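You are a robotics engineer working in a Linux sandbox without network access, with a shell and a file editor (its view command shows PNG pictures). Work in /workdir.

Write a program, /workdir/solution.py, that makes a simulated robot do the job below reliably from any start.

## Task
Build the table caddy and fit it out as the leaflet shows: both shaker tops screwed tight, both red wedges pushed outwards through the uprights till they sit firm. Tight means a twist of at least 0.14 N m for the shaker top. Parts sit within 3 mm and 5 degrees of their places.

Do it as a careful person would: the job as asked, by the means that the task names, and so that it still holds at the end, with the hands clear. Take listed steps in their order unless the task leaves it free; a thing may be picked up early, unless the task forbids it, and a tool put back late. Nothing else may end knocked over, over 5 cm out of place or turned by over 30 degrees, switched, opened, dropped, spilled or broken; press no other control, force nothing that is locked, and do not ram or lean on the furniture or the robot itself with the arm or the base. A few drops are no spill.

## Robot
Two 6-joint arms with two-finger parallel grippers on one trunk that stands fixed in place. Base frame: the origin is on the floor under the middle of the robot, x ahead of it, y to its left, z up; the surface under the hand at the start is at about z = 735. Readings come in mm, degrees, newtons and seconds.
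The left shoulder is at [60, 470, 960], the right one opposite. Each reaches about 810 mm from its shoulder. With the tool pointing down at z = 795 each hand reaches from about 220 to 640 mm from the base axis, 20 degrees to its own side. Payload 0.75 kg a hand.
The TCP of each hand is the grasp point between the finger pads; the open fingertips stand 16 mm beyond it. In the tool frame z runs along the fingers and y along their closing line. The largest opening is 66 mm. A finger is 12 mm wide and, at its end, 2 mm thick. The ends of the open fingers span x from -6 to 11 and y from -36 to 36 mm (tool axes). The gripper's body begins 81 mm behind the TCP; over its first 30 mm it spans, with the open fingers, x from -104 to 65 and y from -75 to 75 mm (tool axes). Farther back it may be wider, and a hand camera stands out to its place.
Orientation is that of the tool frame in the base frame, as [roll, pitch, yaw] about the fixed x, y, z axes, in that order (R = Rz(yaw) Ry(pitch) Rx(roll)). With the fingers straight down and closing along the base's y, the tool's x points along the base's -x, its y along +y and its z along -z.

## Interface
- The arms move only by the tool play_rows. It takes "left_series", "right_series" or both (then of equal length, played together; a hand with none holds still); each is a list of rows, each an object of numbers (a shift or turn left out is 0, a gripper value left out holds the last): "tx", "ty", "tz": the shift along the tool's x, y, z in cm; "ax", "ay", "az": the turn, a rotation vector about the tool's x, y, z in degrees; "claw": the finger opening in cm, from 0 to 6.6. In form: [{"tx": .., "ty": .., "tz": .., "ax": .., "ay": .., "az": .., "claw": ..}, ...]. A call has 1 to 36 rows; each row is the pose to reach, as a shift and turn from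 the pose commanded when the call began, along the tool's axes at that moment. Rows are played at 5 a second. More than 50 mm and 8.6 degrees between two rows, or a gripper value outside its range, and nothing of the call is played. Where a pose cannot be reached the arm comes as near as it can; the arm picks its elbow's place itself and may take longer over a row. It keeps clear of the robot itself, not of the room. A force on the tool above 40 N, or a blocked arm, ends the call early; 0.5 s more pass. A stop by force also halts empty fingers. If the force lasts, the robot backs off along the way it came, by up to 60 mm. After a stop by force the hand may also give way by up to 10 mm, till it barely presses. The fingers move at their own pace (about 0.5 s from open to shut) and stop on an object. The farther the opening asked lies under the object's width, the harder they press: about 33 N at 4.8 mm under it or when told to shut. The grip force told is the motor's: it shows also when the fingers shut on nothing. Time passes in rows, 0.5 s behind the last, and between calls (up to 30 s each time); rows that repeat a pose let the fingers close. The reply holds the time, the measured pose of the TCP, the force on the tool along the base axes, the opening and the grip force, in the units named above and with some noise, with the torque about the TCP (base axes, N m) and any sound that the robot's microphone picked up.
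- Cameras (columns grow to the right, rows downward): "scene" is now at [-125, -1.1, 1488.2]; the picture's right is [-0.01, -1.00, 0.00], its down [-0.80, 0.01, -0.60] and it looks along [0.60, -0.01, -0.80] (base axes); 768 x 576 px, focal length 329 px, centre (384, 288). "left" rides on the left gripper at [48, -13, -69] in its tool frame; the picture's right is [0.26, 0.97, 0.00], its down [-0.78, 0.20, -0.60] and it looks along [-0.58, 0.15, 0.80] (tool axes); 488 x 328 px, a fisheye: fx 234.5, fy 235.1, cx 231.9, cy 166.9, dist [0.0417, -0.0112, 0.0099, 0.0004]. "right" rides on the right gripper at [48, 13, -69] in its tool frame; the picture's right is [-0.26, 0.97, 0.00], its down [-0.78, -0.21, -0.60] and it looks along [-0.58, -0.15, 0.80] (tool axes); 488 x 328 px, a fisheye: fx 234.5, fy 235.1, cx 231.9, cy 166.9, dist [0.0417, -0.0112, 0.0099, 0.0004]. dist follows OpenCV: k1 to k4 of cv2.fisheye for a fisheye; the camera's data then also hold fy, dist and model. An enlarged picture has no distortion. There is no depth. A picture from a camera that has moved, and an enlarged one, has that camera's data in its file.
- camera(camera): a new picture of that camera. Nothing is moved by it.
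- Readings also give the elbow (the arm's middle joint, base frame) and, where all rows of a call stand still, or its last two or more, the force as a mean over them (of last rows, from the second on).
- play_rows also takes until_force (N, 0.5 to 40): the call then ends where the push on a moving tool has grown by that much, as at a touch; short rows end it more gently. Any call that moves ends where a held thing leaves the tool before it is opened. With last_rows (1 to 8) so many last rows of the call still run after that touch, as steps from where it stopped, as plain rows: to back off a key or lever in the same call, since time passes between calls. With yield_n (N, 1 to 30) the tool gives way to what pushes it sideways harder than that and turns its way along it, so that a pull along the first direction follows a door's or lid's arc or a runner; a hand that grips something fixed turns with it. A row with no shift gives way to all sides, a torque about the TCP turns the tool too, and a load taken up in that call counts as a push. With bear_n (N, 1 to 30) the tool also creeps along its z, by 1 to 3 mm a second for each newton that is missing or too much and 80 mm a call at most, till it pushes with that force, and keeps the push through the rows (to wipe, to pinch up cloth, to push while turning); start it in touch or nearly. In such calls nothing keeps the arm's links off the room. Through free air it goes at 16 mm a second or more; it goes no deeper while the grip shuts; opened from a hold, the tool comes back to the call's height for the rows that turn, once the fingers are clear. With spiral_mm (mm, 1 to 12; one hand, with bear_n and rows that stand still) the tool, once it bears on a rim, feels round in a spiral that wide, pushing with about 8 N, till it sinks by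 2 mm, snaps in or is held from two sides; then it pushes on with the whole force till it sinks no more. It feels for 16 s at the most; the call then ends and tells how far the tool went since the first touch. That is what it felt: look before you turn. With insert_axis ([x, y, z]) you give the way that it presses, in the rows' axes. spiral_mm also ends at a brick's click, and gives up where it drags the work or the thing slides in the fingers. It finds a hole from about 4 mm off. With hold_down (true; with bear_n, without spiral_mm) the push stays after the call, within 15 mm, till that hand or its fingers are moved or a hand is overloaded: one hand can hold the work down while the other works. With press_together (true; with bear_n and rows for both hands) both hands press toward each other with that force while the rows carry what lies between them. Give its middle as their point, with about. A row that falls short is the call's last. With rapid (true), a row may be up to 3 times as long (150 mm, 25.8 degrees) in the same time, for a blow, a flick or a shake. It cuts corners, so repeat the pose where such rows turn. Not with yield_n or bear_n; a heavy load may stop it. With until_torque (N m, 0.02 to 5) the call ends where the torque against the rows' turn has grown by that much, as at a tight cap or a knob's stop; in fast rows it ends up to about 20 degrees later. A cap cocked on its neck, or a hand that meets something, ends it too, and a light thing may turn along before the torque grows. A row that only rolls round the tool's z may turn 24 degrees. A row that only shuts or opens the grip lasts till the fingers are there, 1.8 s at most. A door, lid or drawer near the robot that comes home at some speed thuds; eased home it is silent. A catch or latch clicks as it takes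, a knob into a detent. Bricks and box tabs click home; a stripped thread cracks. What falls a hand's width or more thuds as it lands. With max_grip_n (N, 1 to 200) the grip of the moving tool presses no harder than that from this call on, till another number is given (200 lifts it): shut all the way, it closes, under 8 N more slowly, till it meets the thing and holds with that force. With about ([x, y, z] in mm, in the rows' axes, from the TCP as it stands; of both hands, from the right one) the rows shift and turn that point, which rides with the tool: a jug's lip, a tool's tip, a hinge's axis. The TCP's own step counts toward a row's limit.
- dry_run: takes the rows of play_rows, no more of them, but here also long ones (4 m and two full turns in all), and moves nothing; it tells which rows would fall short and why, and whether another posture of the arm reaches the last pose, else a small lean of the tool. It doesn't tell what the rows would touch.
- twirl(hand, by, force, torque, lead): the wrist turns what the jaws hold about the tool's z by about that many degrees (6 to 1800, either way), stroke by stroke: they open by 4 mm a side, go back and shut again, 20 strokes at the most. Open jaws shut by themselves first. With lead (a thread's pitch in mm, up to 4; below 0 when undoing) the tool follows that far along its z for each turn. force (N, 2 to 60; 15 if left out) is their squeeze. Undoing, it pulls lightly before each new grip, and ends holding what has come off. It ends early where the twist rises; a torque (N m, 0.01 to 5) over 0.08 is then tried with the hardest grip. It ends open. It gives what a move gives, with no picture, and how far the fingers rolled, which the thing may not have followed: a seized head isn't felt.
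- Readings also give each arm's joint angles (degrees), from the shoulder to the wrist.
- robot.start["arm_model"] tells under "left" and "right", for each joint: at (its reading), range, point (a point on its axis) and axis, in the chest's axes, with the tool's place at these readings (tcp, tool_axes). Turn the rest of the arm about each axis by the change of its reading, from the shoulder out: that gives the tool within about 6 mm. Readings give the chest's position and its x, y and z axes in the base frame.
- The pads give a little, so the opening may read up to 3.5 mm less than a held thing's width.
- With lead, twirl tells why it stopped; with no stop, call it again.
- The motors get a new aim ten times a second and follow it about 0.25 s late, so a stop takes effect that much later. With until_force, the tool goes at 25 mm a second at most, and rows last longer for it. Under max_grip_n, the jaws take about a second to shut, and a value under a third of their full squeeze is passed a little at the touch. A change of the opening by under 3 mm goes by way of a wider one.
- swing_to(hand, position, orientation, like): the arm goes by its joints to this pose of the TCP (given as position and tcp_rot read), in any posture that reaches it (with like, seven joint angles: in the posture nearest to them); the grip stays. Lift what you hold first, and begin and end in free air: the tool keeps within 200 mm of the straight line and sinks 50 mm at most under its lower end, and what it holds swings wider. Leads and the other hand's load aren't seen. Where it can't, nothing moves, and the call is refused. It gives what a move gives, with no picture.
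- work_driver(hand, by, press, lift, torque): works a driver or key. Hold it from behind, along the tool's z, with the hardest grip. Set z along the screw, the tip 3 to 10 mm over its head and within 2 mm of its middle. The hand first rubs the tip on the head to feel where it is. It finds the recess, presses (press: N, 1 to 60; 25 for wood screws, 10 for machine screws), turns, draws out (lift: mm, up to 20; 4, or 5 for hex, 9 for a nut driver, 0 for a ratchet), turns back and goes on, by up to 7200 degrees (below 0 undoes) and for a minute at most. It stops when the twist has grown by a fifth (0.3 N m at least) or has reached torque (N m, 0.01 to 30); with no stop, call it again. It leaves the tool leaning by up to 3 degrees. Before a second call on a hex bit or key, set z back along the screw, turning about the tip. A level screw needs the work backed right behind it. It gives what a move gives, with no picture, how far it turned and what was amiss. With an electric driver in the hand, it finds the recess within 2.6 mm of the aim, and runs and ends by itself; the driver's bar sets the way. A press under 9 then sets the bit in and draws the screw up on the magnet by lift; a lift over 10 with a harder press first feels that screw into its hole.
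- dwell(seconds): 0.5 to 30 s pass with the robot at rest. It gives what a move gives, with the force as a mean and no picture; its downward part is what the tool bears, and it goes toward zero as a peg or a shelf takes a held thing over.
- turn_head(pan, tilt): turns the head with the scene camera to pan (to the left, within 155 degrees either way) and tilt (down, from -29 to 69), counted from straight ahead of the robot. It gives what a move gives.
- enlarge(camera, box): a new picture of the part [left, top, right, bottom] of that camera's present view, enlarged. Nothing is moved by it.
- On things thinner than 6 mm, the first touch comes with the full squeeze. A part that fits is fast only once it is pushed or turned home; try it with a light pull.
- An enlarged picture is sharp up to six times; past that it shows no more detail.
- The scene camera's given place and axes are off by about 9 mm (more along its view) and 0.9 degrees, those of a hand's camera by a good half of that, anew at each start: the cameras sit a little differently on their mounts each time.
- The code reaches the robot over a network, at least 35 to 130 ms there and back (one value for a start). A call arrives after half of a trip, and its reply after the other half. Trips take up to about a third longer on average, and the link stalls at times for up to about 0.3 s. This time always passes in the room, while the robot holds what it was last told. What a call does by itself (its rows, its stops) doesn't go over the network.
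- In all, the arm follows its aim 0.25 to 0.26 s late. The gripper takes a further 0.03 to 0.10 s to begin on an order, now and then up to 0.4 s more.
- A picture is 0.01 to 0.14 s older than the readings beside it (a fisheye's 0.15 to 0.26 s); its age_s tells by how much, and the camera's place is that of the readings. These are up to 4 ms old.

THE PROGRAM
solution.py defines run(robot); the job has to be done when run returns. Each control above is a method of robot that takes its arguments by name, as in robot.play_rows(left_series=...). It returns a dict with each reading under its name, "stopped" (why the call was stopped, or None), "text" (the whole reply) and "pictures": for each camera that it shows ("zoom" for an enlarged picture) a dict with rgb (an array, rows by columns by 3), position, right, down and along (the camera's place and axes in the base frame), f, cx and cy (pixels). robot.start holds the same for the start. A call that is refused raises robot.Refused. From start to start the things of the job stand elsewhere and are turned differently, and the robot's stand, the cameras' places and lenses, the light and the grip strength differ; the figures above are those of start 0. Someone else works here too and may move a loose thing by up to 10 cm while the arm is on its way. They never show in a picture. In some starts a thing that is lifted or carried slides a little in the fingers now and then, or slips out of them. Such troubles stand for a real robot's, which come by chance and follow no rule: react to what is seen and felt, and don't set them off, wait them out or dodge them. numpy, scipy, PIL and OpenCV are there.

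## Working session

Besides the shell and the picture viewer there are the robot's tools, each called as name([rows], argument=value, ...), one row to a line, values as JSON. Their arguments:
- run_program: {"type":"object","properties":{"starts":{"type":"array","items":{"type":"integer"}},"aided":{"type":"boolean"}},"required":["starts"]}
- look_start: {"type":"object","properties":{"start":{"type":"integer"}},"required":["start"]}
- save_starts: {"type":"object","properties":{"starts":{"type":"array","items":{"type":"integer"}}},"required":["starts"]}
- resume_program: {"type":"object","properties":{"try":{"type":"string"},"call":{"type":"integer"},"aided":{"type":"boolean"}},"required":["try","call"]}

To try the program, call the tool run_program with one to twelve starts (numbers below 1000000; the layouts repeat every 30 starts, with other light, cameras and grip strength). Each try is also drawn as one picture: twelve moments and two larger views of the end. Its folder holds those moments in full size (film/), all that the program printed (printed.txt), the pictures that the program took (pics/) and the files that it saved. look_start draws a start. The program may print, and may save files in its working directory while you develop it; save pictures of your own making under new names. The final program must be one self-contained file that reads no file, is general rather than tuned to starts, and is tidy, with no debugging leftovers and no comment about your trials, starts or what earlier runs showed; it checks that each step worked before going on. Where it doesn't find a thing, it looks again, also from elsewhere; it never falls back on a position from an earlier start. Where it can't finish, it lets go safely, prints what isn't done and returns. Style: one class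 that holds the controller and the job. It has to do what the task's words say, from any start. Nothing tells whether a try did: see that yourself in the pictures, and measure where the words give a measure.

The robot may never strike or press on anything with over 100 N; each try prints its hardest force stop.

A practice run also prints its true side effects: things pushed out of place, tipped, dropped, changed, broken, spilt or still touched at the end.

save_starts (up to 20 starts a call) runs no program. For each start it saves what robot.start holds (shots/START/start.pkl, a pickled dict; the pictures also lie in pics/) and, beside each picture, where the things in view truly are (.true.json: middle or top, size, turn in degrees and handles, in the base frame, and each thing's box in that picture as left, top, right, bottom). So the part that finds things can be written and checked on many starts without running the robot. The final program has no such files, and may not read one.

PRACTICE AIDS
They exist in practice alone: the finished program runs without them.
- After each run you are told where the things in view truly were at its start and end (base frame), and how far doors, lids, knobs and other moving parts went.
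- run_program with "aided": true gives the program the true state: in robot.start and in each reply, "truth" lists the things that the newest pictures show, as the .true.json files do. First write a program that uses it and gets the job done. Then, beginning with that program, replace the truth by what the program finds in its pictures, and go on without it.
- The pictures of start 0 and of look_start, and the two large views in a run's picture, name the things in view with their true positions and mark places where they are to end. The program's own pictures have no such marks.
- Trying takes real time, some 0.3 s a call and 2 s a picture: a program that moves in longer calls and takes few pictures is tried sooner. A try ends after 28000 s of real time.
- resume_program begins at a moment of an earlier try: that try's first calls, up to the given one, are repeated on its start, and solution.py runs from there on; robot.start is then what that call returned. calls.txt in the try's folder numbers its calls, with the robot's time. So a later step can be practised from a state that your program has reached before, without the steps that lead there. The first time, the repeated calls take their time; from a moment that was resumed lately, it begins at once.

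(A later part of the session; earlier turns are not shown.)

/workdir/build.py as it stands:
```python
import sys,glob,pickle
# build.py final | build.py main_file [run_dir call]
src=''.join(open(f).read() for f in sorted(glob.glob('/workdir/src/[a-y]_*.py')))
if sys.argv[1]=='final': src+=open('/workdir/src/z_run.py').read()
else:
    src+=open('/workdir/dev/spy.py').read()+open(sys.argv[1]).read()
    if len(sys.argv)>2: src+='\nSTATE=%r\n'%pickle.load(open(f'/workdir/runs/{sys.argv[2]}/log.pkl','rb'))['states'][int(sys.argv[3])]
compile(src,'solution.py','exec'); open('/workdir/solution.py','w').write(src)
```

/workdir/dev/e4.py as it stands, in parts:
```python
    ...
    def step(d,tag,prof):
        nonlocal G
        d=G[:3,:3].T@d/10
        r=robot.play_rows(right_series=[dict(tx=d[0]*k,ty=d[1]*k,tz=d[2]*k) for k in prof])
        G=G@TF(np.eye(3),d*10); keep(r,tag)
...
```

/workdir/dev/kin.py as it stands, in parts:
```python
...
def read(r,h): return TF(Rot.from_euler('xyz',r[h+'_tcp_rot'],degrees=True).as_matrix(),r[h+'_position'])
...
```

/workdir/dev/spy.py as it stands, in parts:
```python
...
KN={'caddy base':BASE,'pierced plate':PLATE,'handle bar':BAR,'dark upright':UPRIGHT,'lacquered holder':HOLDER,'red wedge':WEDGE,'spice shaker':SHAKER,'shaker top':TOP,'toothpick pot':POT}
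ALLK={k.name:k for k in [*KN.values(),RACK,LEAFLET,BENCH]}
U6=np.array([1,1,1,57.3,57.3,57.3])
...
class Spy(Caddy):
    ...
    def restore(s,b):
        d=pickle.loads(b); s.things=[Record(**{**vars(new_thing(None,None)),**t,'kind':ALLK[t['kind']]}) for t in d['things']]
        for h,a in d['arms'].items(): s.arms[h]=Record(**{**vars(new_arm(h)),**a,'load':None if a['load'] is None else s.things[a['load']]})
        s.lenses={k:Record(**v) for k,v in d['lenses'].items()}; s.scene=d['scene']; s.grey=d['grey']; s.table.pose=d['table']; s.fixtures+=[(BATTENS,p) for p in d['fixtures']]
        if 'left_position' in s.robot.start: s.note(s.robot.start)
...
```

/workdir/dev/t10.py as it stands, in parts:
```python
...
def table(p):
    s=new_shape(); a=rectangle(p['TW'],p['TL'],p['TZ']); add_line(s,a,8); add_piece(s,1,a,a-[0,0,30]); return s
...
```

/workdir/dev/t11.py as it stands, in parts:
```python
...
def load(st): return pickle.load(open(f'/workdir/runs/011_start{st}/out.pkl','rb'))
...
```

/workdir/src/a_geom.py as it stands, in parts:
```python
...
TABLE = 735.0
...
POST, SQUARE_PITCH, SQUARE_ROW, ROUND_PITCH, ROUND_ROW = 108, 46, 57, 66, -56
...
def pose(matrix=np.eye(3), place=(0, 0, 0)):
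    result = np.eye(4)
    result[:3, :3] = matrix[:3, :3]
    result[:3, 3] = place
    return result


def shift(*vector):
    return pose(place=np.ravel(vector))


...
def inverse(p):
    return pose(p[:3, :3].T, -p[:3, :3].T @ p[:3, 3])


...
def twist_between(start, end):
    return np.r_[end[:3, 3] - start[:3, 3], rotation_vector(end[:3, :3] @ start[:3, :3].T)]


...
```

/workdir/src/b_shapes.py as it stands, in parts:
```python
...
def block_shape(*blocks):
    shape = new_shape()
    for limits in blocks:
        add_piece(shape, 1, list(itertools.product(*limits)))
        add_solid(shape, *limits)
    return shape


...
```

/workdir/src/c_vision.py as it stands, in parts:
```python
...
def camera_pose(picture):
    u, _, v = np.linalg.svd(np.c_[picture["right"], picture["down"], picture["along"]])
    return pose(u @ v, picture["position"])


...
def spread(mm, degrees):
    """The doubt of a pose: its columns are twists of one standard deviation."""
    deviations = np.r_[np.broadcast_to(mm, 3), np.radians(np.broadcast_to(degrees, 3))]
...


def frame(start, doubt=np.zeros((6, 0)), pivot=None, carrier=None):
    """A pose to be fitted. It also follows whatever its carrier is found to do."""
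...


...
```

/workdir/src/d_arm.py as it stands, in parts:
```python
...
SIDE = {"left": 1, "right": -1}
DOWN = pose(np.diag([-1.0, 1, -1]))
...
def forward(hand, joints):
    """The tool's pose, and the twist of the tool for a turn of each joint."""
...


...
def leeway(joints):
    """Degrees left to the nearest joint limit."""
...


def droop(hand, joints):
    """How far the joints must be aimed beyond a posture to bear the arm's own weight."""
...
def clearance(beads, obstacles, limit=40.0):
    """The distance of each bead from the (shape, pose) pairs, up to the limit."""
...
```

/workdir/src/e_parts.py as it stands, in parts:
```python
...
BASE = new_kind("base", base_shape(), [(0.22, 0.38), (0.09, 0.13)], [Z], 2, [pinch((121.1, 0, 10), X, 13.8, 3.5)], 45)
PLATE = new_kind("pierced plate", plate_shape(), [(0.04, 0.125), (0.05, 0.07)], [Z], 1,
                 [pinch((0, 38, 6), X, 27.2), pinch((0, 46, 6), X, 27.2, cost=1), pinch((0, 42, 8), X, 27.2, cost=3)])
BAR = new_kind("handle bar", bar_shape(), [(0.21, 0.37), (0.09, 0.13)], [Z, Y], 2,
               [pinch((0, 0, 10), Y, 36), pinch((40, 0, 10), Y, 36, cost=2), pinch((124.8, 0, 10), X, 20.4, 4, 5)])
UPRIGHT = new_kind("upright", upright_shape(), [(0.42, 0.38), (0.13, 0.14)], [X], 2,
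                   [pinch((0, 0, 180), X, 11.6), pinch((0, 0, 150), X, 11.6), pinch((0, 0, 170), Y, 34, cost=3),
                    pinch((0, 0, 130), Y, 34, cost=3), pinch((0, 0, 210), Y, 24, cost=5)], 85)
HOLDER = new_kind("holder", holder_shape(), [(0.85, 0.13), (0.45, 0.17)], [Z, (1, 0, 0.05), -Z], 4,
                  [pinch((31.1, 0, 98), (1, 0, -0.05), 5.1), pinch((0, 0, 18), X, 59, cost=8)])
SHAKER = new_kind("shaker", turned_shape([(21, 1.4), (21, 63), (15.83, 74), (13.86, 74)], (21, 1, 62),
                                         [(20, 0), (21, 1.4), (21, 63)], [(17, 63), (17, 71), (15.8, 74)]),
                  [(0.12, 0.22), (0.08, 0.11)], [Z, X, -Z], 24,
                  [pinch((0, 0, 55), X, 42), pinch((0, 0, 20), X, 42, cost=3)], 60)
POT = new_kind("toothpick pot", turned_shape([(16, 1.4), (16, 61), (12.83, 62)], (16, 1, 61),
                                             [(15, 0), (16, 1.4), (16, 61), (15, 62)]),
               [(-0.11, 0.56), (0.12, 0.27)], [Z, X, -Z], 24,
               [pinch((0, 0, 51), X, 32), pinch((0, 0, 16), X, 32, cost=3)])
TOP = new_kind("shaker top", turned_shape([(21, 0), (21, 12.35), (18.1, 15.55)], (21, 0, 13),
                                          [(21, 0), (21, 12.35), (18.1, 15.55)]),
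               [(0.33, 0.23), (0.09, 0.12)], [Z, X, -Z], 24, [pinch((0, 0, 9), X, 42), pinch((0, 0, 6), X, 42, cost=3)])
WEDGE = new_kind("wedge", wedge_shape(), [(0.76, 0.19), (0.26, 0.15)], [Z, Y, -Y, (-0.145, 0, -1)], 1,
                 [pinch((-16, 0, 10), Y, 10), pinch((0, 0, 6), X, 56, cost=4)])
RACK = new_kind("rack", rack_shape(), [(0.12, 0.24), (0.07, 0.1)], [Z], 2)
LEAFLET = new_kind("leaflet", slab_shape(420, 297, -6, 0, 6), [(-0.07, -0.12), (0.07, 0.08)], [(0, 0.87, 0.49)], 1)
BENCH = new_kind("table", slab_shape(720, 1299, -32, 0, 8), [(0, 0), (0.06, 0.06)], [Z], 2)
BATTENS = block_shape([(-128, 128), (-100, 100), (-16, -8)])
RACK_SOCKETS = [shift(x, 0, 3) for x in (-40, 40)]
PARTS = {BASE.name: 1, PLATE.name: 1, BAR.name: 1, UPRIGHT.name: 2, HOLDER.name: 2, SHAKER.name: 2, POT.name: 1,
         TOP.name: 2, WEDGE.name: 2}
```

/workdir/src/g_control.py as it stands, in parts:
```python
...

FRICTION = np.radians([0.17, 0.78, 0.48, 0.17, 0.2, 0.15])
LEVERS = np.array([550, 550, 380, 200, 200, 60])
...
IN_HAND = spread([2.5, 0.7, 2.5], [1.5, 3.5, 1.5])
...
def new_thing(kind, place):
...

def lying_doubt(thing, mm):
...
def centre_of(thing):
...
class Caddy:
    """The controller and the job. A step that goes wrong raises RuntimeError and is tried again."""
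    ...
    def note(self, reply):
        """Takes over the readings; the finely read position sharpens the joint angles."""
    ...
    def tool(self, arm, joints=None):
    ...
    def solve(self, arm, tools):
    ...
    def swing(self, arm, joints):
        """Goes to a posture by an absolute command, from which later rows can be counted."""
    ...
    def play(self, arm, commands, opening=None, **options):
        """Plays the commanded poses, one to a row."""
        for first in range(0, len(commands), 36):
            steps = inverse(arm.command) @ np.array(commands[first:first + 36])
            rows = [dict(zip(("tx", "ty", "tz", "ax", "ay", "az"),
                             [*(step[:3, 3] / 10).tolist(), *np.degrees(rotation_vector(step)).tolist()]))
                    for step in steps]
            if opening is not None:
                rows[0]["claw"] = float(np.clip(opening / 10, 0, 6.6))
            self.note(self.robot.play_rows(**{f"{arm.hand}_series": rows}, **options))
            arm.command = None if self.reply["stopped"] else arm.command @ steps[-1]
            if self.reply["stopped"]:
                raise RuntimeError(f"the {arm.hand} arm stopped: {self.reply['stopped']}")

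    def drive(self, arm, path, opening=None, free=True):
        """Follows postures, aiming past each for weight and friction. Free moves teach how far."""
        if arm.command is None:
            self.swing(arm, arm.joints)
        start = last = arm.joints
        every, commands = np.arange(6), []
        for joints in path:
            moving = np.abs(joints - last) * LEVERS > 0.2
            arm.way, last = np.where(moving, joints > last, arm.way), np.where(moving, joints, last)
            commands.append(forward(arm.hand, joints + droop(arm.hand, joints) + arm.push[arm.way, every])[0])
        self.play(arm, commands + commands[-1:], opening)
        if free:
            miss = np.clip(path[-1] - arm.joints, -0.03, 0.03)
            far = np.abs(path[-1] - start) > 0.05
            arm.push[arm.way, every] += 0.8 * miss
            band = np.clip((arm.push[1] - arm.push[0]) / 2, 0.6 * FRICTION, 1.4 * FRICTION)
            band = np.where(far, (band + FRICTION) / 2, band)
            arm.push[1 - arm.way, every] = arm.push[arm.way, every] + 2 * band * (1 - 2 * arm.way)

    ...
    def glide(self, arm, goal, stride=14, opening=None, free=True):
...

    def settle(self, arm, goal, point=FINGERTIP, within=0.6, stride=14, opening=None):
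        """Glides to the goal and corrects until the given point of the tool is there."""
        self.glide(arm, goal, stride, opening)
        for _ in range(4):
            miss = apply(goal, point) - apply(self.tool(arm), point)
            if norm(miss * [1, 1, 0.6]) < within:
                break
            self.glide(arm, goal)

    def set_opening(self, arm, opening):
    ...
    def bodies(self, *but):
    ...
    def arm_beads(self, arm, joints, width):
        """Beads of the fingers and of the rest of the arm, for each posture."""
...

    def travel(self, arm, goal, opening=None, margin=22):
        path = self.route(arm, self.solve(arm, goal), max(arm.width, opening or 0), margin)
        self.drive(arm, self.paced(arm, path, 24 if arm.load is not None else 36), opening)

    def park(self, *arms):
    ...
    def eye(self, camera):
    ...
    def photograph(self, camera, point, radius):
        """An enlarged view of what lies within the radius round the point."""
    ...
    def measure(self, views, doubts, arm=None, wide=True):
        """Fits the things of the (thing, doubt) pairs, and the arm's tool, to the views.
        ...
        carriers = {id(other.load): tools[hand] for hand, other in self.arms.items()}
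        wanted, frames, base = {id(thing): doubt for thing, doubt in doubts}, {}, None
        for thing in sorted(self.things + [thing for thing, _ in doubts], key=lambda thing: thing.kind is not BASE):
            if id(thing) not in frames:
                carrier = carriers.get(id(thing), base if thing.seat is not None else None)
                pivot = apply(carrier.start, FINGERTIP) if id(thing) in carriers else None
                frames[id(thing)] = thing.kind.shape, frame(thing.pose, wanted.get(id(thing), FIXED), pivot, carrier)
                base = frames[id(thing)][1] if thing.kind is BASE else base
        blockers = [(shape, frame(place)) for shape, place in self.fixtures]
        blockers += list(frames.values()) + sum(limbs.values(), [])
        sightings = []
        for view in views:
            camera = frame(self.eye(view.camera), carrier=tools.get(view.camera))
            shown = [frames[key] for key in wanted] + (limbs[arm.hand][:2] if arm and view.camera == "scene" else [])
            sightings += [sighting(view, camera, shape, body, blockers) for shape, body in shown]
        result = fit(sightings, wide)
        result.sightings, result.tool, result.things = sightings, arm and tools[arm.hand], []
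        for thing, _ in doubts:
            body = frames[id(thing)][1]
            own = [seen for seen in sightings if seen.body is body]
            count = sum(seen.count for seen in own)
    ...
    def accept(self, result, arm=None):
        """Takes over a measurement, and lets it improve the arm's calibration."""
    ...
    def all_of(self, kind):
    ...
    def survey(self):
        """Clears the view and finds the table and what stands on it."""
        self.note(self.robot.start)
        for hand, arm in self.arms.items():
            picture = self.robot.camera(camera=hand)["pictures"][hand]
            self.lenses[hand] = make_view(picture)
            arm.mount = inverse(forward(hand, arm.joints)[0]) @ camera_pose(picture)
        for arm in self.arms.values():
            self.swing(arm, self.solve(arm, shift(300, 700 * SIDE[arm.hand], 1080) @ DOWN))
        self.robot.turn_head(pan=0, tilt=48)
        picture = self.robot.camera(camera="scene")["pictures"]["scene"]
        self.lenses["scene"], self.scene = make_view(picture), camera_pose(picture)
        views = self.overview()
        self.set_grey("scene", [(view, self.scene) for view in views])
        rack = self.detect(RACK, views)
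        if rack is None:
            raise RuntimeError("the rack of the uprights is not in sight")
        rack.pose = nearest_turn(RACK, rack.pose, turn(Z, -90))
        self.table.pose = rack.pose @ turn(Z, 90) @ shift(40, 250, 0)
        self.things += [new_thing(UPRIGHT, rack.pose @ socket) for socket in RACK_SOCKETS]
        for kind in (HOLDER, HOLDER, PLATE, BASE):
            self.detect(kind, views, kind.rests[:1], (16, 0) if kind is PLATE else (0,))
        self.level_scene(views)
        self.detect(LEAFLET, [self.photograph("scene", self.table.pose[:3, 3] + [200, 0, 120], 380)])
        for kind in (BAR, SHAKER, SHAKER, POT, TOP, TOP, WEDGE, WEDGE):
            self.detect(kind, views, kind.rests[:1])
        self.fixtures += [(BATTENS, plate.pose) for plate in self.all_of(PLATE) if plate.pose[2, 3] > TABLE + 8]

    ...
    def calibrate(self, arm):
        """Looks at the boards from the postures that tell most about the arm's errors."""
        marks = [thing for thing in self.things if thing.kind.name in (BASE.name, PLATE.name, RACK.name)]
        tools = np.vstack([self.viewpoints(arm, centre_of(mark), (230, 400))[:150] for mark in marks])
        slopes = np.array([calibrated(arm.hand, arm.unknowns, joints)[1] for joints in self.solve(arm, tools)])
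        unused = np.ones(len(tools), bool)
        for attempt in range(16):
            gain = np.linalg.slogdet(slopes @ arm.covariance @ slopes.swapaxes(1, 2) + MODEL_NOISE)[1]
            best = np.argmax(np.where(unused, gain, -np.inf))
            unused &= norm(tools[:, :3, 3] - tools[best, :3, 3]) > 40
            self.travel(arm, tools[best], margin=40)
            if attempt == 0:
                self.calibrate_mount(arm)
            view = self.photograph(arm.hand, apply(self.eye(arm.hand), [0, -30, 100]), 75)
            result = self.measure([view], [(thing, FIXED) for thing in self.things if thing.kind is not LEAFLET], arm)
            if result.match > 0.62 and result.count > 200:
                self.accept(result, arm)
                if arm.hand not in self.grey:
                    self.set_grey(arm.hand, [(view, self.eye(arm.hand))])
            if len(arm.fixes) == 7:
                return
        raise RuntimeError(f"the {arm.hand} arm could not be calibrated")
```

View /workdir/pics/m.png

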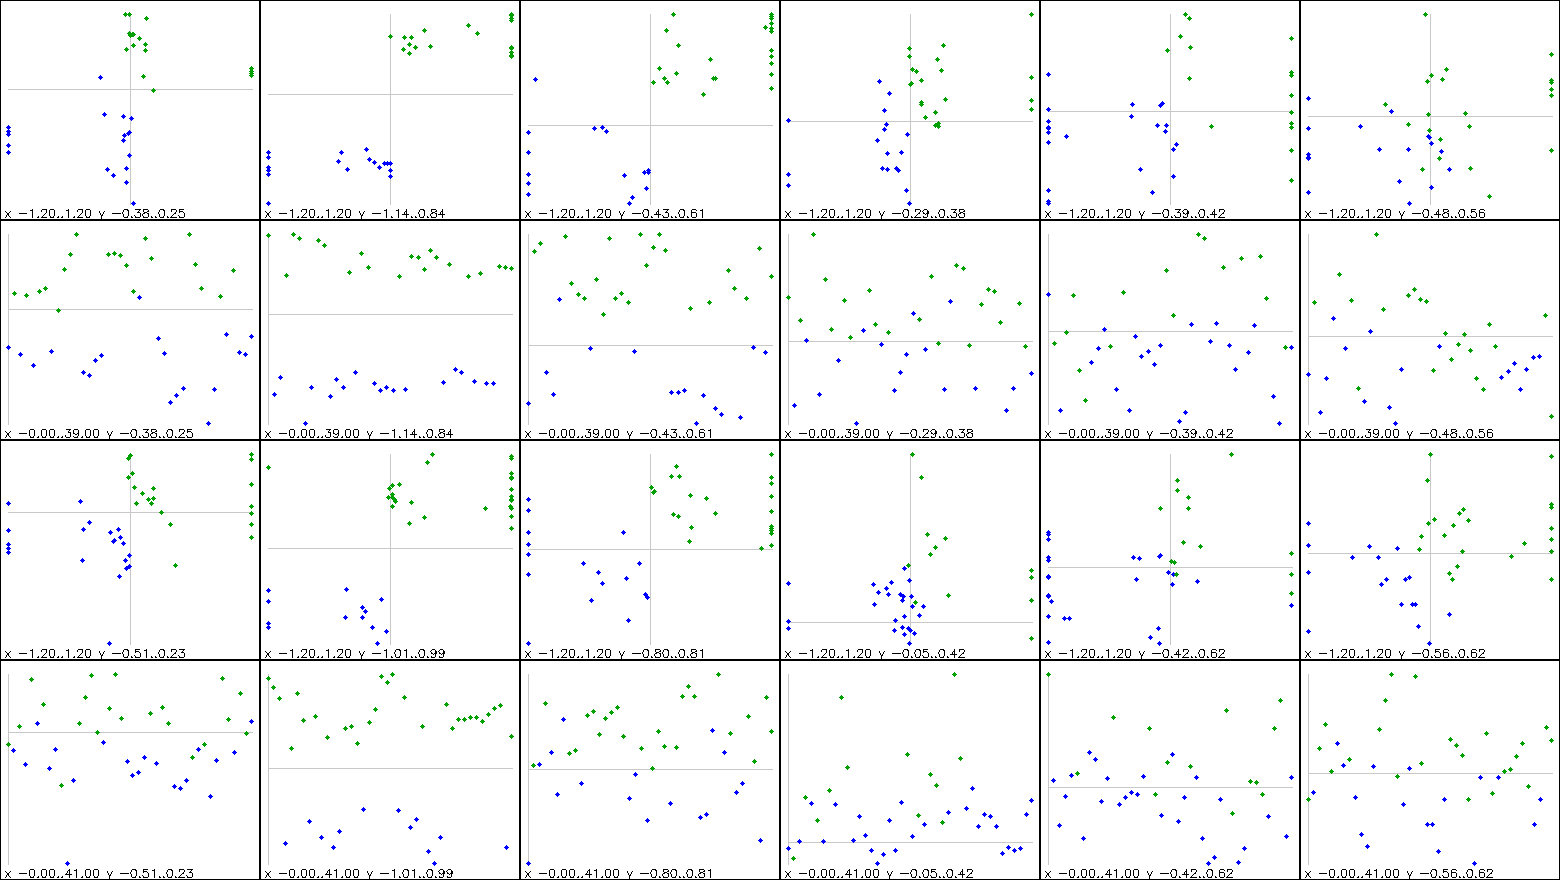

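```bash
cd /workdir && python3 - <<'E'
import re
p='src/g_control.py'; s=open(p).read()
s=s.replace('''            steps = inverse(arm.command) @ np.array(commands[first:first + 36])
''','''            batch = np.array(commands[first:first + 36])
''').replace("for step in steps]\n            if opening","for step in inverse(arm.command) @ batch]\n            if opening").replace("else arm.command @ steps[-1]","else batch[-1]")
open(p,'w').write(s)
E
cat > dev/m2.py <<'E'
def main(s):
    s.note(s.robot.start); arm=s.arms['right']; h='right'
    g=shift(380,-200,900)@DOWN; q1=s.solve(arm,g); q0=q1-np.radians([3,4,4,3,3,3])
    C=lambda q:forward(h,q+droop(h,q))[0]
    s.swing(arm,q0)
    def show(t): print(t,np.degrees(q1-arm.joints),twist_between(g,s.tool(arm))*U6,s.reply['t'])
    for k in range(8):
        s.play(arm,[C(q0)]*2 if k==0 else [C(q1*.5+q0*.5),C(q0)]); s.play(arm,[C(q0*.6+q1*.4),C(q0*.3+q1*.7),C(q0*.1+q1*.9),C(q1),C(q1)]); show('rows')
    for k in range(6): s.play(arm,[C(q1)]); show('zero')
    for k in range(4): s.note(s.robot.dwell(seconds=0.7)); show('dwell')
    for k in range(8):
        s.swing(arm,q0); s.swing(arm,q1); show('swing')
    for k in range(4): s.swing(arm,q1); show('swing0')
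    for k in range(20): q1=q1+np.radians(0.05); s.swing(arm,q1); show('swing+')
    for k in range(20): q1=q1+np.radians(0.05); s.play(arm,[C(q1)]); show('row+')
    print(s.reply['text'])
E
python3 build.py dev/m2.py
```

```text
(no output)
```

run_program(starts=[7], aided=true)

```text
start 7: the program ran to its end; ended at 78 s after 87 calls; force stops 0; side effects: none; picture: runs/013_start7/film.png
truly, at the start (base frame, mm): caddy base middle [481.0, 50.0, 743.0], turned -18.0 degrees; pierced plate middle [515.0, 350.0, 755.0], turned -90.0 degrees; handle bar middle [272.0, 33.0, 742.0], turned 88.0 degrees; dark upright middle [570.0, -160.0, 852.0], turned -90.0 degrees; red wedge middle [276.0, -250.0, 743.0], turned -110.0 degrees; lacquered holder middle [338.0, 280.0, 794.0], turned -117.0 degrees; spice shaker middle [553.0, -357.0, 772.0], turned -28.0 degrees; dark upright middle [570.0, -240.0, 852.0], turned -90.0 degrees; red wedge middle [667.0, -132.0, 743.0], turned -141.0 degrees; lacquered holder middle [335.0, 495.0, 794.0], turned 110.0 degrees; spice shaker middle [421.0, -235.0, 772.0], turned 14.0 degrees; toothpick pot middle [427.0, -298.0, 766.0], turned 33.0 degrees; shaker top middle [661.0, -395.0, 743.0], turned -10.0 degrees; shaker top middle [416.0, -390.0, 743.0], turned -16.0 degrees
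truly, at the end (base frame, mm): caddy base middle [481.0, 50.0, 743.0], turned -18.0 degrees; pierced plate middle [515.0, 350.0, 755.0], turned -90.0 degrees; handle bar middle [272.0, 33.0, 742.0], turned 88.0 degrees; dark upright middle [570.0, -160.0, 852.0], turned -90.0 degrees; red wedge middle [276.0, -250.0, 743.0], turned -110.0 degrees; lacquered holder middle [338.0, 280.0, 794.0], turned -117.0 degrees; spice shaker middle [553.0, -357.0, 772.0], turned -28.0 degrees; dark upright middle [570.0, -240.0, 852.0], turned -90.0 degrees; red wedge middle [667.0, -132.0, 743.0], turned -141.0 degrees; lacquered holder middle [335.0, 495.0, 794.0], turned 110.0 degrees; spice shaker middle [421.0, -235.0, 772.0], turned 14.0 degrees; toothpick pot middle [427.0, -298.0, 766.0], turned 33.0 degrees; shaker top middle [661.0, -395.0, 743.0], turned -10.0 degrees; shaker top middle [416.0, -390.0, 743.0], turned -16.0 degrees
```

```bash
cd /workdir && cut -c1-200 runs/013_start7/printed.txt | grep -v '^ *$' | cut -d']' -f1 | head -72
```

```text
rows [-0.03  0.61  0.33  0.11  0.3  -0.06
rows [0.01 0.69 0.15 0.31 0.41 0.07
rows [ 0.05  0.86 -0.03  0.27  0.52  0.25
rows [-0.03  0.77 -0.    0.19  0.52 -0.17
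rows [-0.    0.45  0.32  0.32  0.39 -0.09
rows [-0.11  0.52  0.4   0.37  0.3  -0.35
rows [0.11 0.31 0.23 0.2  0.12 0.04
rows [ 0.08  0.93 -0.12  0.2   0.13  0.03
zero [ 0.08  0.9  -0.12  0.21  0.09  0.03
zero [ 0.08  0.89 -0.12  0.21  0.1   0.03
zero [ 0.07  0.88 -0.14  0.2   0.1   0.02
zero [ 0.07  0.86 -0.12  0.2   0.1   0.02
zero [ 0.09  0.85 -0.12  0.18  0.07  0.04
zero [ 0.09  0.8  -0.13  0.18  0.1   0.04
dwell [ 0.09  0.79 -0.13  0.18  0.11  0.04
dwell [ 0.07  0.76 -0.11  0.21  0.05  0.02
dwell [ 0.11  0.74 -0.11  0.14  0.02  0.05
dwell [ 0.1   0.74 -0.12  0.14  0.03  0.05
swing [-0.02  0.57  0.59  0.29  0.18 -0.04
swing [-0.    0.58  0.57  0.33  0.12  0.06
swing [-0.04  0.72  0.31  0.34  0.62 -0.06
swing [0.   0.64 0.51 0.3  0.3  0.42
swing [-0.03  0.69  0.42  0.31  0.45  0.25
swing [-0.11  0.72  0.4   0.4   0.4   0.24
swing [0.07 0.69 0.39 0.21 0.41 0.33
swing [-0.03  0.86  0.27  0.28  0.6  -0.09
swing0 [-0.    0.48  0.22  0.1   0.14 -0.04
swing0 [-0.01  0.46  0.22  0.13  0.13 -0.06
swing0 [-0.01  0.46  0.22  0.13  0.13 -0.06
swing0 [-0.01  0.46  0.2   0.13  0.13 -0.05
swing+ [ 0.04  0.5   0.25  0.18  0.19 -0.  
swing+ [0.06 0.54 0.24 0.19 0.23 0.04
swing+ [ 0.08  0.56  0.28 -0.07  0.17  0.09
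swing+ [ 0.14  0.61  0.31 -0.06  0.22  0.15
swing+ [ 0.23  0.47  0.36 -0.01  0.08  0.22
swing+ [0.15 0.53 0.41 0.02 0.13 0.16
swing+ [0.12 0.56 0.13 0.08 0.14 0.17
swing+ [0.1  0.59 0.18 0.1  0.23 0.14
swing+ [-0.01  0.47  0.24  0.15 -0.07  0.06
swing+ [0.06 0.51 0.16 0.12 0.11 0.14
swing+ [0.11 0.56 0.14 0.17 0.26 0.19
swing+ [ 0.17  0.57  0.2  -0.07  0.21  0.26
swing+ [ 0.21  0.62  0.23 -0.02  0.27  0.3 
swing+ [ 0.13  0.49  0.27 -0.01  0.12  0.34
swing+ [0.17 0.53 0.26 0.05 0.16 0.39
swing+ [0.11 0.57 0.24 0.13 0.22 0.28
swing+ [0.06 0.55 0.19 0.15 0.04 0.29
swing+ [0.03 0.59 0.24 0.19 0.1  0.3 
swing+ [-0.03  0.62  0.31  0.23  0.12  0.2 
swing+ [ 0.04  0.67  0.27 -0.01  0.24  0.32
row+ [0.08 0.71 0.14 0.05 0.24 0.37
row+ [0.12 0.64 0.16 0.07 0.2  0.32
row+ [0.16 0.65 0.2  0.12 0.21 0.37
row+ [0.09 0.69 0.21 0.2  0.31 0.35
row+ [ 0.13  0.57  0.27  0.23  0.25 -0.05
row+ [ 0.04  0.61  0.21  0.28  0.24 -0.17
row+ [ 0.09  0.69  0.1   0.04  0.34 -0.1 
row+ [ 0.13  0.73  0.11  0.08  0.4  -0.05
row+ [ 0.15  0.67  0.13  0.08  0.15 -0.  
row+ [ 0.11  0.71  0.17  0.13  0.2  -0.05
row+ [ 0.15  0.76  0.06  0.2   0.28 -0.01
row+ [ 0.04  0.53  0.17  0.22  0.14 -0.13
row+ [ 0.08  0.56  0.22  0.27  0.18 -0.08
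row+ [ 0.1   0.62  0.18  0.03  0.22 -0.03
row+ [0.13 0.67 0.22 0.07 0.27 0.01
row+ [0.19 0.7  0.17 0.11 0.31 0.02
row+ [ 0.14  0.53  0.15  0.17  0.15 -0.02
row+ [ 0.1   0.57  0.19  0.2   0.21 -0.01
row+ [ 0.1   0.59  0.16  0.22  0.27 -0.02
row+ [ 0.12  0.48  0.17 -0.    0.31  0.22
t: 77.7
left_position: [339.0, 98.1, 1003.7
```

```bash
cd /workdir && cat tab.txt | cut -c1-260 | head -34; ls shots | head -40 | tr '\n' ' '; python3 - <<'E'
import json,glob
print(open(glob.glob('/workdir/shots/0/pics/*scene.true.json')[0]).read()[:700])
E
```

```text
== 0 cam [-1.2500e+02 -1.1000e+00  1.4882e+03] 329.4 (576, 768, 3) [-0.8, 52.8] L [345.5, 67.3, 1035.4] R [345.0, -235.2, 1093.9] chest [0.2, -0.0, 960.0] 234.5 231.9
    caddy base         [587.0, -60.0, 743.0] [256.0, 200.0, 16.0] -90.0 0 [735.0, 751.0] 
    dark upright       [620.0, -340.0, 852.0] [12.0, 44.0, 228.0] -90.0 0 [738.0, 966.0] 
    dark upright       [620.0, -260.0, 852.0] [12.0, 44.0, 228.0] -90.0 0 [738.0, 966.0] 
    handle bar         [423.0, -51.0, 742.0] [270.0, 36.0, 14.0] -91.0 0 [735.0, 749.0] 
    lacquered holder   [399.0, 405.0, 794.0] [70.0, 70.0, 118.0] 159.0 0 [735.0, 853.0] 
    lacquered holder   [406.0, 280.0, 794.0] [70.0, 70.0, 118.0] 86.0 0 [735.0, 853.0] 
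    pierced plate      [565.0, 250.0, 755.0] [256.0, 200.0, 8.0] -90.0 0 [751.0, 759.0] 
    red wedge          [406.0, -504.0, 743.0] [56.0, 10.0, 17.0] -125.0 0 [735.0, 752.0] 
    red wedge          [525.0, -382.0, 743.0] [56.0, 10.0, 17.0] 33.0 0 [735.0, 752.0] 
    shaker top         [369.0, -270.0, 743.0] [43.0, 43.0, 16.0] -23.0 0 [735.0, 751.0] 
    shaker top         [526.0, -270.0, 743.0] [43.0, 43.0, 16.0] 98.0 0 [735.0, 751.0] 
    spice shaker       [445.0, -294.0, 772.0] [42.0, 42.0, 74.0] 180.0 0 [735.0, 809.0] 
    spice shaker       [628.0, -562.0, 772.0] [42.0, 42.0, 74.0] -108.0 0 [735.0, 809.0] 
    toothpick pot      [428.0, -437.0, 766.0] [32.0, 32.0, 62.0] 24.0 0 [735.0, 797.0] 
== 1 cam [-133.6   20.7 1481.7] 394.6 (576, 768, 3) [15.8, 57.5] L [304.2, 179.7, 1069.4] R [285.0, -45.4, 1066.0] chest [0.1, 0.2, 959.9] 234.5 231.9
    caddy base         [491.0, 106.0, 743.0] [256.0, 200.0, 16.0] -99.0 0 [735.0, 751.0] 
    dark upright       [570.0, -190.0, 852.0] [12.0, 44.0, 228.0] -90.0 0 [738.0, 966.0] 
    dark upright       [570.0, -110.0, 852.0] [12.0, 44.0, 228.0] -90.0 0 [738.0, 966.0] 
    handle bar         [335.0, 100.0, 742.0] [270.0, 36.0, 14.0] -90.0 0 [735.0, 749.0] 
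    lacquered holder   [311.0, 373.0, 794.0] [70.0, 70.0, 118.0] -163.0 0 [735.0, 853.0] 
    lacquered holder   [335.0, 535.0, 794.0] [70.0, 70.0, 118.0] -79.0 0 [735.0, 853.0] 
    pierced plate      [515.0, 400.0, 755.0] [256.0, 200.0, 8.0] -90.0 0 [751.0, 759.0] 
    red wedge          [290.0, -290.0, 743.0] [56.0, 10.0, 17.0] 44.0 0 [735.0, 752.0] 
    red wedge          [496.0, -94.0, 743.0] [56.0, 10.0, 17.0] 96.0 0 [735.0, 752.0] 
    shaker top         [266.0, 89.0, 743.0] [43.0, 43.0, 16.0] -56.0 0 [735.0, 751.0] 
    shaker top         [499.0, -167.0, 743.0] [43.0, 43.0, 16.0] -121.0 0 [735.0, 751.0] 
    spice shaker       [385.0, -177.0, 772.0] [42.0, 42.0, 74.0] 52.0 0 [735.0, 809.0] 
    spice shaker       [513.0, -313.0, 772.0] [42.0, 42.0, 74.0] 61.0 0 [735.0, 809.0] 
    toothpick pot      [491.0, -234.0, 766.0] [32.0, 32.0, 62.0] -168.0 0 [735.0, 797.0] 
== 2 cam [-120.8    2.3 1493.7] 363.9 (576, 768, 3) [1.5, 49.1] L [337.2, 103.5, 975.2] R [351.9, -295.8, 1025.7] chest [-0.0, 0.2, 960.0] 234.5 231.9
    caddy base         [457.0, -4.0, 743.0] [256.0, 200.0, 16.0] -11.0 0 [735.0, 751.0] 
    dark upright       [520.0, -290.0, 852.0] [12.0, 44.0, 228.0] -90.0 0 [738.0, 966.0] 
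    dark upright       [520.0, -210.0, 852.0] [12.0, 44.0, 228.0] -90.0 0 [738.0, 966.0] 
0 1 10 11 12 13 14 15 16 17 18 19 2 20 21 22 23 24 25 26 27 28 29 3 4 5 6 7 8 9 {"time_s": 0.0, "things": [{"name": "caddy base", "centre": [587.0, -60.0, 743.0], "size": [256.0, 200.0, 16.0], "yaw": -90.0, "tilt": 0, "foot_top_z": [735.0, 751.0], "box": [359, 225, 446, 275]}, {"name": "pierced plate", "centre": [565.0, 250.0, 755.0], "size": [256.0, 200.0, 8.0], "yaw": -90.0, "tilt": 0, "foot_top_z": [751.0, 759.0], "box": [249, 228, 344, 278]}, {"name": "handle bar", "centre": [423.0, -51.0, 742.0], "size": [270.0, 36.0, 14.0], "yaw": -91.0, "tilt": 0, "foot_top_z": [735.0, 749.0], "box": [352, 284, 449, 298]}, {"name": "dark upright", "centre": [620.0, -260.0, 852.0], "size": [12.0, 44.0, 228.0], "yaw": -90.0, "tilt": 0, "foot_top_z": [738.0, 966.0], "box": [462, 178
```

View /workdir/runs/012_start7/dbg/0019.jpg

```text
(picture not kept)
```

```bash
cd /workdir && python3 - <<'E'
p='src/e_parts.py'; s=open(p).read()
import re
s=re.sub(r'LEAFLET = .*\n','',s)
s=s.replace('RACK_SOCKETS =','BACK_OF_TABLE = block_shape([(120, 400), (-650, 650), (0, 290)])\nRACK_SOCKETS =')
s=s[:s.index('PARTS = {')]+'''
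# The leaflet's steps: the part, its place on the base, and the heights above that at which it enters a hole.
STEPS = [Record(kind=kind, seat=shift(x * side, y, z) @ turn(Z, 90 - 90 * side), entries=entries)
         for kind, x, y, z, entries in ((UPRIGHT, POST, 0, 1, [15]), (PLATE, 0, 0, 46, [183, 140]),
                                        (HOLDER, SQUARE_PITCH, SQUARE_ROW, 16, [38]), (POT, 0, ROUND_ROW, 16, [38]),
                                        (SHAKER, ROUND_PITCH, ROUND_ROW, 16, [38]), (TOP, ROUND_PITCH, ROUND_ROW, 79, [11]),
                                        (BAR, 0, 0, 186, [43]), (WEDGE, 105.5, 0, 200, [0]))
         for side in ((-1, 1) if x else (1,))]


'''
open(p,'w').write(s)
p='src/g_control.py'; s=open(p).read()
s=re.sub(r'        self.detect\(LEAFLET.*\n','',s)
s=s.replace('''        self.fixtures += [(BATTENS''','''        self.fixtures.append((BACK_OF_TABLE, self.table.pose))
        self.fixtures += [(BATTENS''')
s=s.replace(" for thing in self.things if thing.kind is not LEAFLET]"," for thing in self.things]")
s=s.replace('''        blockers += list(frames.values()) + sum(limbs.values(), [])
        sightings = []
        for view in views:
''','''        sightings = []
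        for view in views:
''').replace('''        blockers = [(shape, frame(place)) for shape, place in self.fixtures]
        sightings = []
        for view in views:
''','''        standing = [(shape, frame(place)) for shape, place in self.fixtures] + list(frames.values())
        sightings = []
        for view in views:
            blockers = standing + [limb for hand in limbs for limb in limbs[hand][:2 if hand == view.camera else None]]
''')
s=s.replace("moving = np.abs(joints - last) * LEVERS > 0.2","moving = np.abs(joints - last) * LEVERS > 0.35")
s=s.replace('''            miss = np.clip(path[-1] - arm.joints, -0.03, 0.03)
            far = np.abs(path[-1] - start) > 0.05
            arm.push[arm.way, every] += 0.8 * miss
''','''            miss = np.clip(path[-1] - arm.joints, -0.03, 0.03)
            far = np.abs(path[-1] - start) > 0.05
            arm.push[arm.way, every] += miss - 0.6 * np.clip(miss, -0.005, 0.005)
''').replace("0.6 * FRICTION, 1.4 * FRICTION","0.7 * FRICTION, 1.4 * FRICTION").replace("[0.17, 0.78, 0.48, 0.17, 0.2, 0.15]","[0.13, 0.7, 0.33, 0.11, 0.15, 0.12]").replace("within=0.6","within=0.8")
s=s.replace('''    def travel(self, arm, goal, opening=None, margin=22):
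''','''    def travel(self, arm, goal, opening=None, margin=22):
        arm.trim = np.eye(4)
''')
open(p,'w').write(s)
p='dev/spy.py'; s=open(p).read()
s=s.replace("RACK,LEAFLET,BENCH","RACK,BENCH").replace("s.fixtures+=[(BATTENS,p) for p in d['fixtures']]","s.fixtures+=list(zip([BACK_OF_TABLE,BATTENS],d['fixtures']))")
open(p,'w').write(s)
E
cat > src/h_handle.py <<'E'

    # ------------------------------------------------------------ handling

    def grasp_costs(self, arm, thing, place, rise):
        """The cost of each grasp on each like turn of a part at that place; infinite where it is of no use."""
        kind = thing.kind
        tools = place @ kind.turns @ kind.grasps[:, None]
        costs = np.full(tools.shape[:2], np.inf)
        grasps, turns = np.nonzero(tools[..., 2, 2] < 0.1)
        tools = tools[grasps, turns]
        stages = np.array([tools @ shift(0, 0, -back) for back in (0, 20, kind.stand_off)] + [shift(0, 0, rise) @ tools])
        joints = self.solve(arm, stages)
        spare = leeway(joints).min(0)
        cost = (kind.costs[grasps] + (np.arccos(np.clip(-tools[:, 2, 2], -1, 1)) / 0.5) ** 2
                + np.maximum(12 - spare, 0) / 6)
        usable = np.flatnonzero((spare > 0) & (np.ptp(joints, axis=0).max(1) < 1.3))
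        obstacles = self.bodies(thing) + [(BENCH.shape, self.table.pose)]
        for postures in joints:
            fingers, rest = (clearance(beads, obstacles, 16).min(1)
                             for beads in self.arm_beads(arm, postures[usable], kind.openings[grasps[usable]]))
            cost[usable] += np.maximum(5 - fingers, 0) / 2 + (16 - rest) / 8
            usable = usable[(fingers > 1) & (rest > 4)]
        costs[grasps[usable], turns[usable]] = cost[usable]
        return costs

    def options(self, thing, place, rise):
        return np.array([self.grasp_costs(arm, thing, place, rise) for arm in self.arms.values()])

    def best_plan(self, thing, picks, place, rise):
        """The cheapest arm and grasp that serve both for picking and at that place, if any."""
        sets = self.options(thing, place, rise)
        total = picks.min(2) + sets.min(2)
        side, grasp = np.unravel_index(total.argmin(), total.shape)
        if np.isinf(total[side, grasp]):
            return None
        turns = thing.kind.turns
        return Record(arm=list(self.arms.values())[side], grasp=grasp, cost=total[side, grasp],
                      turn=turns[picks[side, grasp].argmin()], place=place @ turns[sets[side, grasp].argmin()])

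    def views_of(self, point, radius, arm=None):
        return [self.photograph(camera, point, radius) for camera in ["scene"] + ([arm.hand] if arm else [])]

    def sight(self, thing, arm=None, doubt=None):
        """Measures a standing part anew; tells whether it is still about where it was."""
        views = self.views_of(centre_of(thing), thing.kind.shape.radius + (45 if arm else 15), arm)
        result = self.measure(views, [(thing, lying_doubt(thing, 3) if doubt is None else doubt)], arm)
        if result.things[0].match < 0.7 or result.things[0].count < 25:
            return False
        self.accept(result, arm)
        return True

    def take_hold(self, thing, plan):
        arm, kind = plan.arm, thing.kind
        grasp = kind.grasps[plan.grasp]
        thing.pose = thing.pose @ plan.turn
        self.park(*[other for other in self.arms.values() if other is not arm])
        arm.opening = kind.openings[plan.grasp]
        self.travel(arm, thing.pose @ grasp @ shift(0, 0, -kind.stand_off), arm.opening)
        if not self.sight(thing, arm):
            raise RuntimeError(f"the {kind.name} is not where it was")
        self.settle(arm, thing.pose @ grasp @ shift(0, 0, -19))
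        self.glide(arm, thing.pose @ grasp, 8, free=False)
        self.set_opening(arm, 0)
        if not -4.5 < arm.width - kind.widths[plan.grasp] < 2.5:
            raise RuntimeError(f"the {kind.name} was missed")
        arm.load, arm.grip = thing, inverse(self.tool(arm)) @ thing.pose

    def grip_doubt(self, arm):
        return np.kron(np.eye(2), self.tool(arm)[:3, :3]) @ IN_HAND

    def sight_load(self, arm, *others):
        """Measures how the held part sits in the fingers, along with the (thing, doubt) pairs."""
        views = self.views_of(centre_of(arm.load), arm.load.kind.shape.radius + 50, arm)
        result = self.measure(views, [(arm.load, self.grip_doubt(arm)), *others], arm)
        if result.things[0].match < 0.62:
            raise RuntimeError(f"the {arm.load.kind.name} is not seen in the fingers")
        self.accept(result, arm)

    def pick(self, thing, plan, rise):
        self.take_hold(thing, plan)
        self.glide(plan.arm, shift(0, 0, rise) @ self.tool(plan.arm), 10)
        thing.seat = None
        self.sight_load(plan.arm)

    def release(self, arm):
        thing, arm.load = arm.load, None
        self.set_opening(arm, arm.opening)
        self.glide(arm, self.tool(arm) @ shift(0, 0, -thing.kind.stand_off))

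    def caddy_doubts(self):
        return [(thing, lying_doubt(thing, 1.5) if thing.kind is BASE else spread([0.5, 0.5, 0.2], 0.5))
                for thing in self.things if thing.kind is BASE or thing.seat is not None]

    def lower(self, arm, base, seat, entries):
        def tool_at(height):
            return base.pose @ shift(0, 0, height) @ seat @ inverse(arm.grip)

        self.travel(arm, tool_at(entries[0] + 25))
        self.sight_load(arm, *self.caddy_doubts())
        for entry in entries:
            self.settle(arm, tool_at(entry + 4), arm.grip[:3, 3])
            self.sight_load(arm, *self.caddy_doubts())
            self.settle(arm, tool_at(entry + 3), arm.grip[:3, 3])
            self.glide(arm, tool_at(entry - 8), 4, free=False)
        self.glide(arm, tool_at(-2), 10, free=False)
        self.sight_load(arm, *self.caddy_doubts())

    def install(self, step):
        base, = self.all_of(BASE)
        plans = [(self.best_plan(thing, self.options(thing, thing.pose, 40), base.pose @ step.seat, step.entries[0] + 25), thing)
                 for thing in self.all_of(step.kind) if thing.seat is None]
        plan, thing = min([pair for pair in plans if pair[0]], key=lambda pair: pair[0].cost)
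        self.pick(thing, plan, 40)
        self.lower(plan.arm, base, inverse(base.pose) @ plan.place, step.entries)
        self.release(plan.arm)
        thing.seat = step.seat
        self.sight(thing, plan.arm, spread(2, 2))
E
cat >> dev/lib.py <<'E'
import json
KN={'caddy base':BASE,'pierced plate':PLATE,'handle bar':BAR,'dark upright':UPRIGHT,'lacquered holder':HOLDER,'red wedge':WEDGE,'spice shaker':SHAKER,'shaker top':TOP,'toothpick pot':POT}
def layout(n):
    import re
    blk=open('/workdir/tab.txt').read().split('== ')[1:]
    b=[x for x in blk if int(x.split()[0])==n][0]; out=[]
    for l in b.split('\n')[1:]:
        m=re.match(r'\s+([a-z ]+?)\s+(\[.*?\]) (\[.*?\]) (\S+) (\S+) (\[.*?\])',l)
        if m and m[1] in KN: c=eval(m[2]); out.append(new_thing(KN[m[1]],shift(c[0],c[1],eval(m[6])[0])@turn(Z,float(m[4]))))
    return out
def stage(c,n):
    c.things=layout(n); p=c.all_of(PLATE)[0].pose
    rack=new_thing(RACK,shift(p[0,3]+55,p[1,3]-550,TABLE)@turn(Z,-90)); c.things.append(rack)
    c.table.pose=rack.pose@turn(Z,90)@shift(40,250,0); c.fixtures+=[(BACK_OF_TABLE,c.table.pose),(BATTENS,p)]
    for a in c.arms.values():
        a.joints=c.solve(a,shift(300,700*SIDE[a.hand],1080)@DOWN); s=SIDE[a.hand]
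        a.mount=camera_pose(dict(right=[0.26*s,.97,0],down=[-.78,.2*s,-.6],along=[-.58,.15*s,.8],position=[48,-13*s,-69]))
    c.scene=camera_pose(dict(right=[0,-1,0],down=[-.743,0,-.669],along=[.669,0,-.743],position=[-121,0,1494]))
    return c
E
cat > dev/t15.py <<'E'
exec(open('/workdir/dev/lib.py').read())
from collections import Counter
for n in range(30):
    c=stage(Caddy(None),n); t0=time.time()
    print(n,len(c.things),' '.join('%s:%s'%(t.kind.name.split()[-1][:3],'/'.join('%.0f'%x if x<99 else '-' for x in c.options(t,t.pose,40).min((1,2)))) for t in c.things if t.kind is not RACK),'%.1fs'%(time.time()-t0))
E
export OMP_NUM_THREADS=1; python3 dev/t15.py
```

```text
Traceback (most recent call last):
  File "/workdir/dev/t15.py", line 1, in <module>
    exec(open('/workdir/dev/lib.py').read())
    ~~~~^^^^^^^^^^^^^^^^^^^^^^^^^^^^^^^^^^^^
  File "<string>", line 3, in <module>
  File "/workdir/src/h_handle.py", line 4
    def grasp_costs(self, arm, thing, place, rise):
IndentationError: unexpected indent
```

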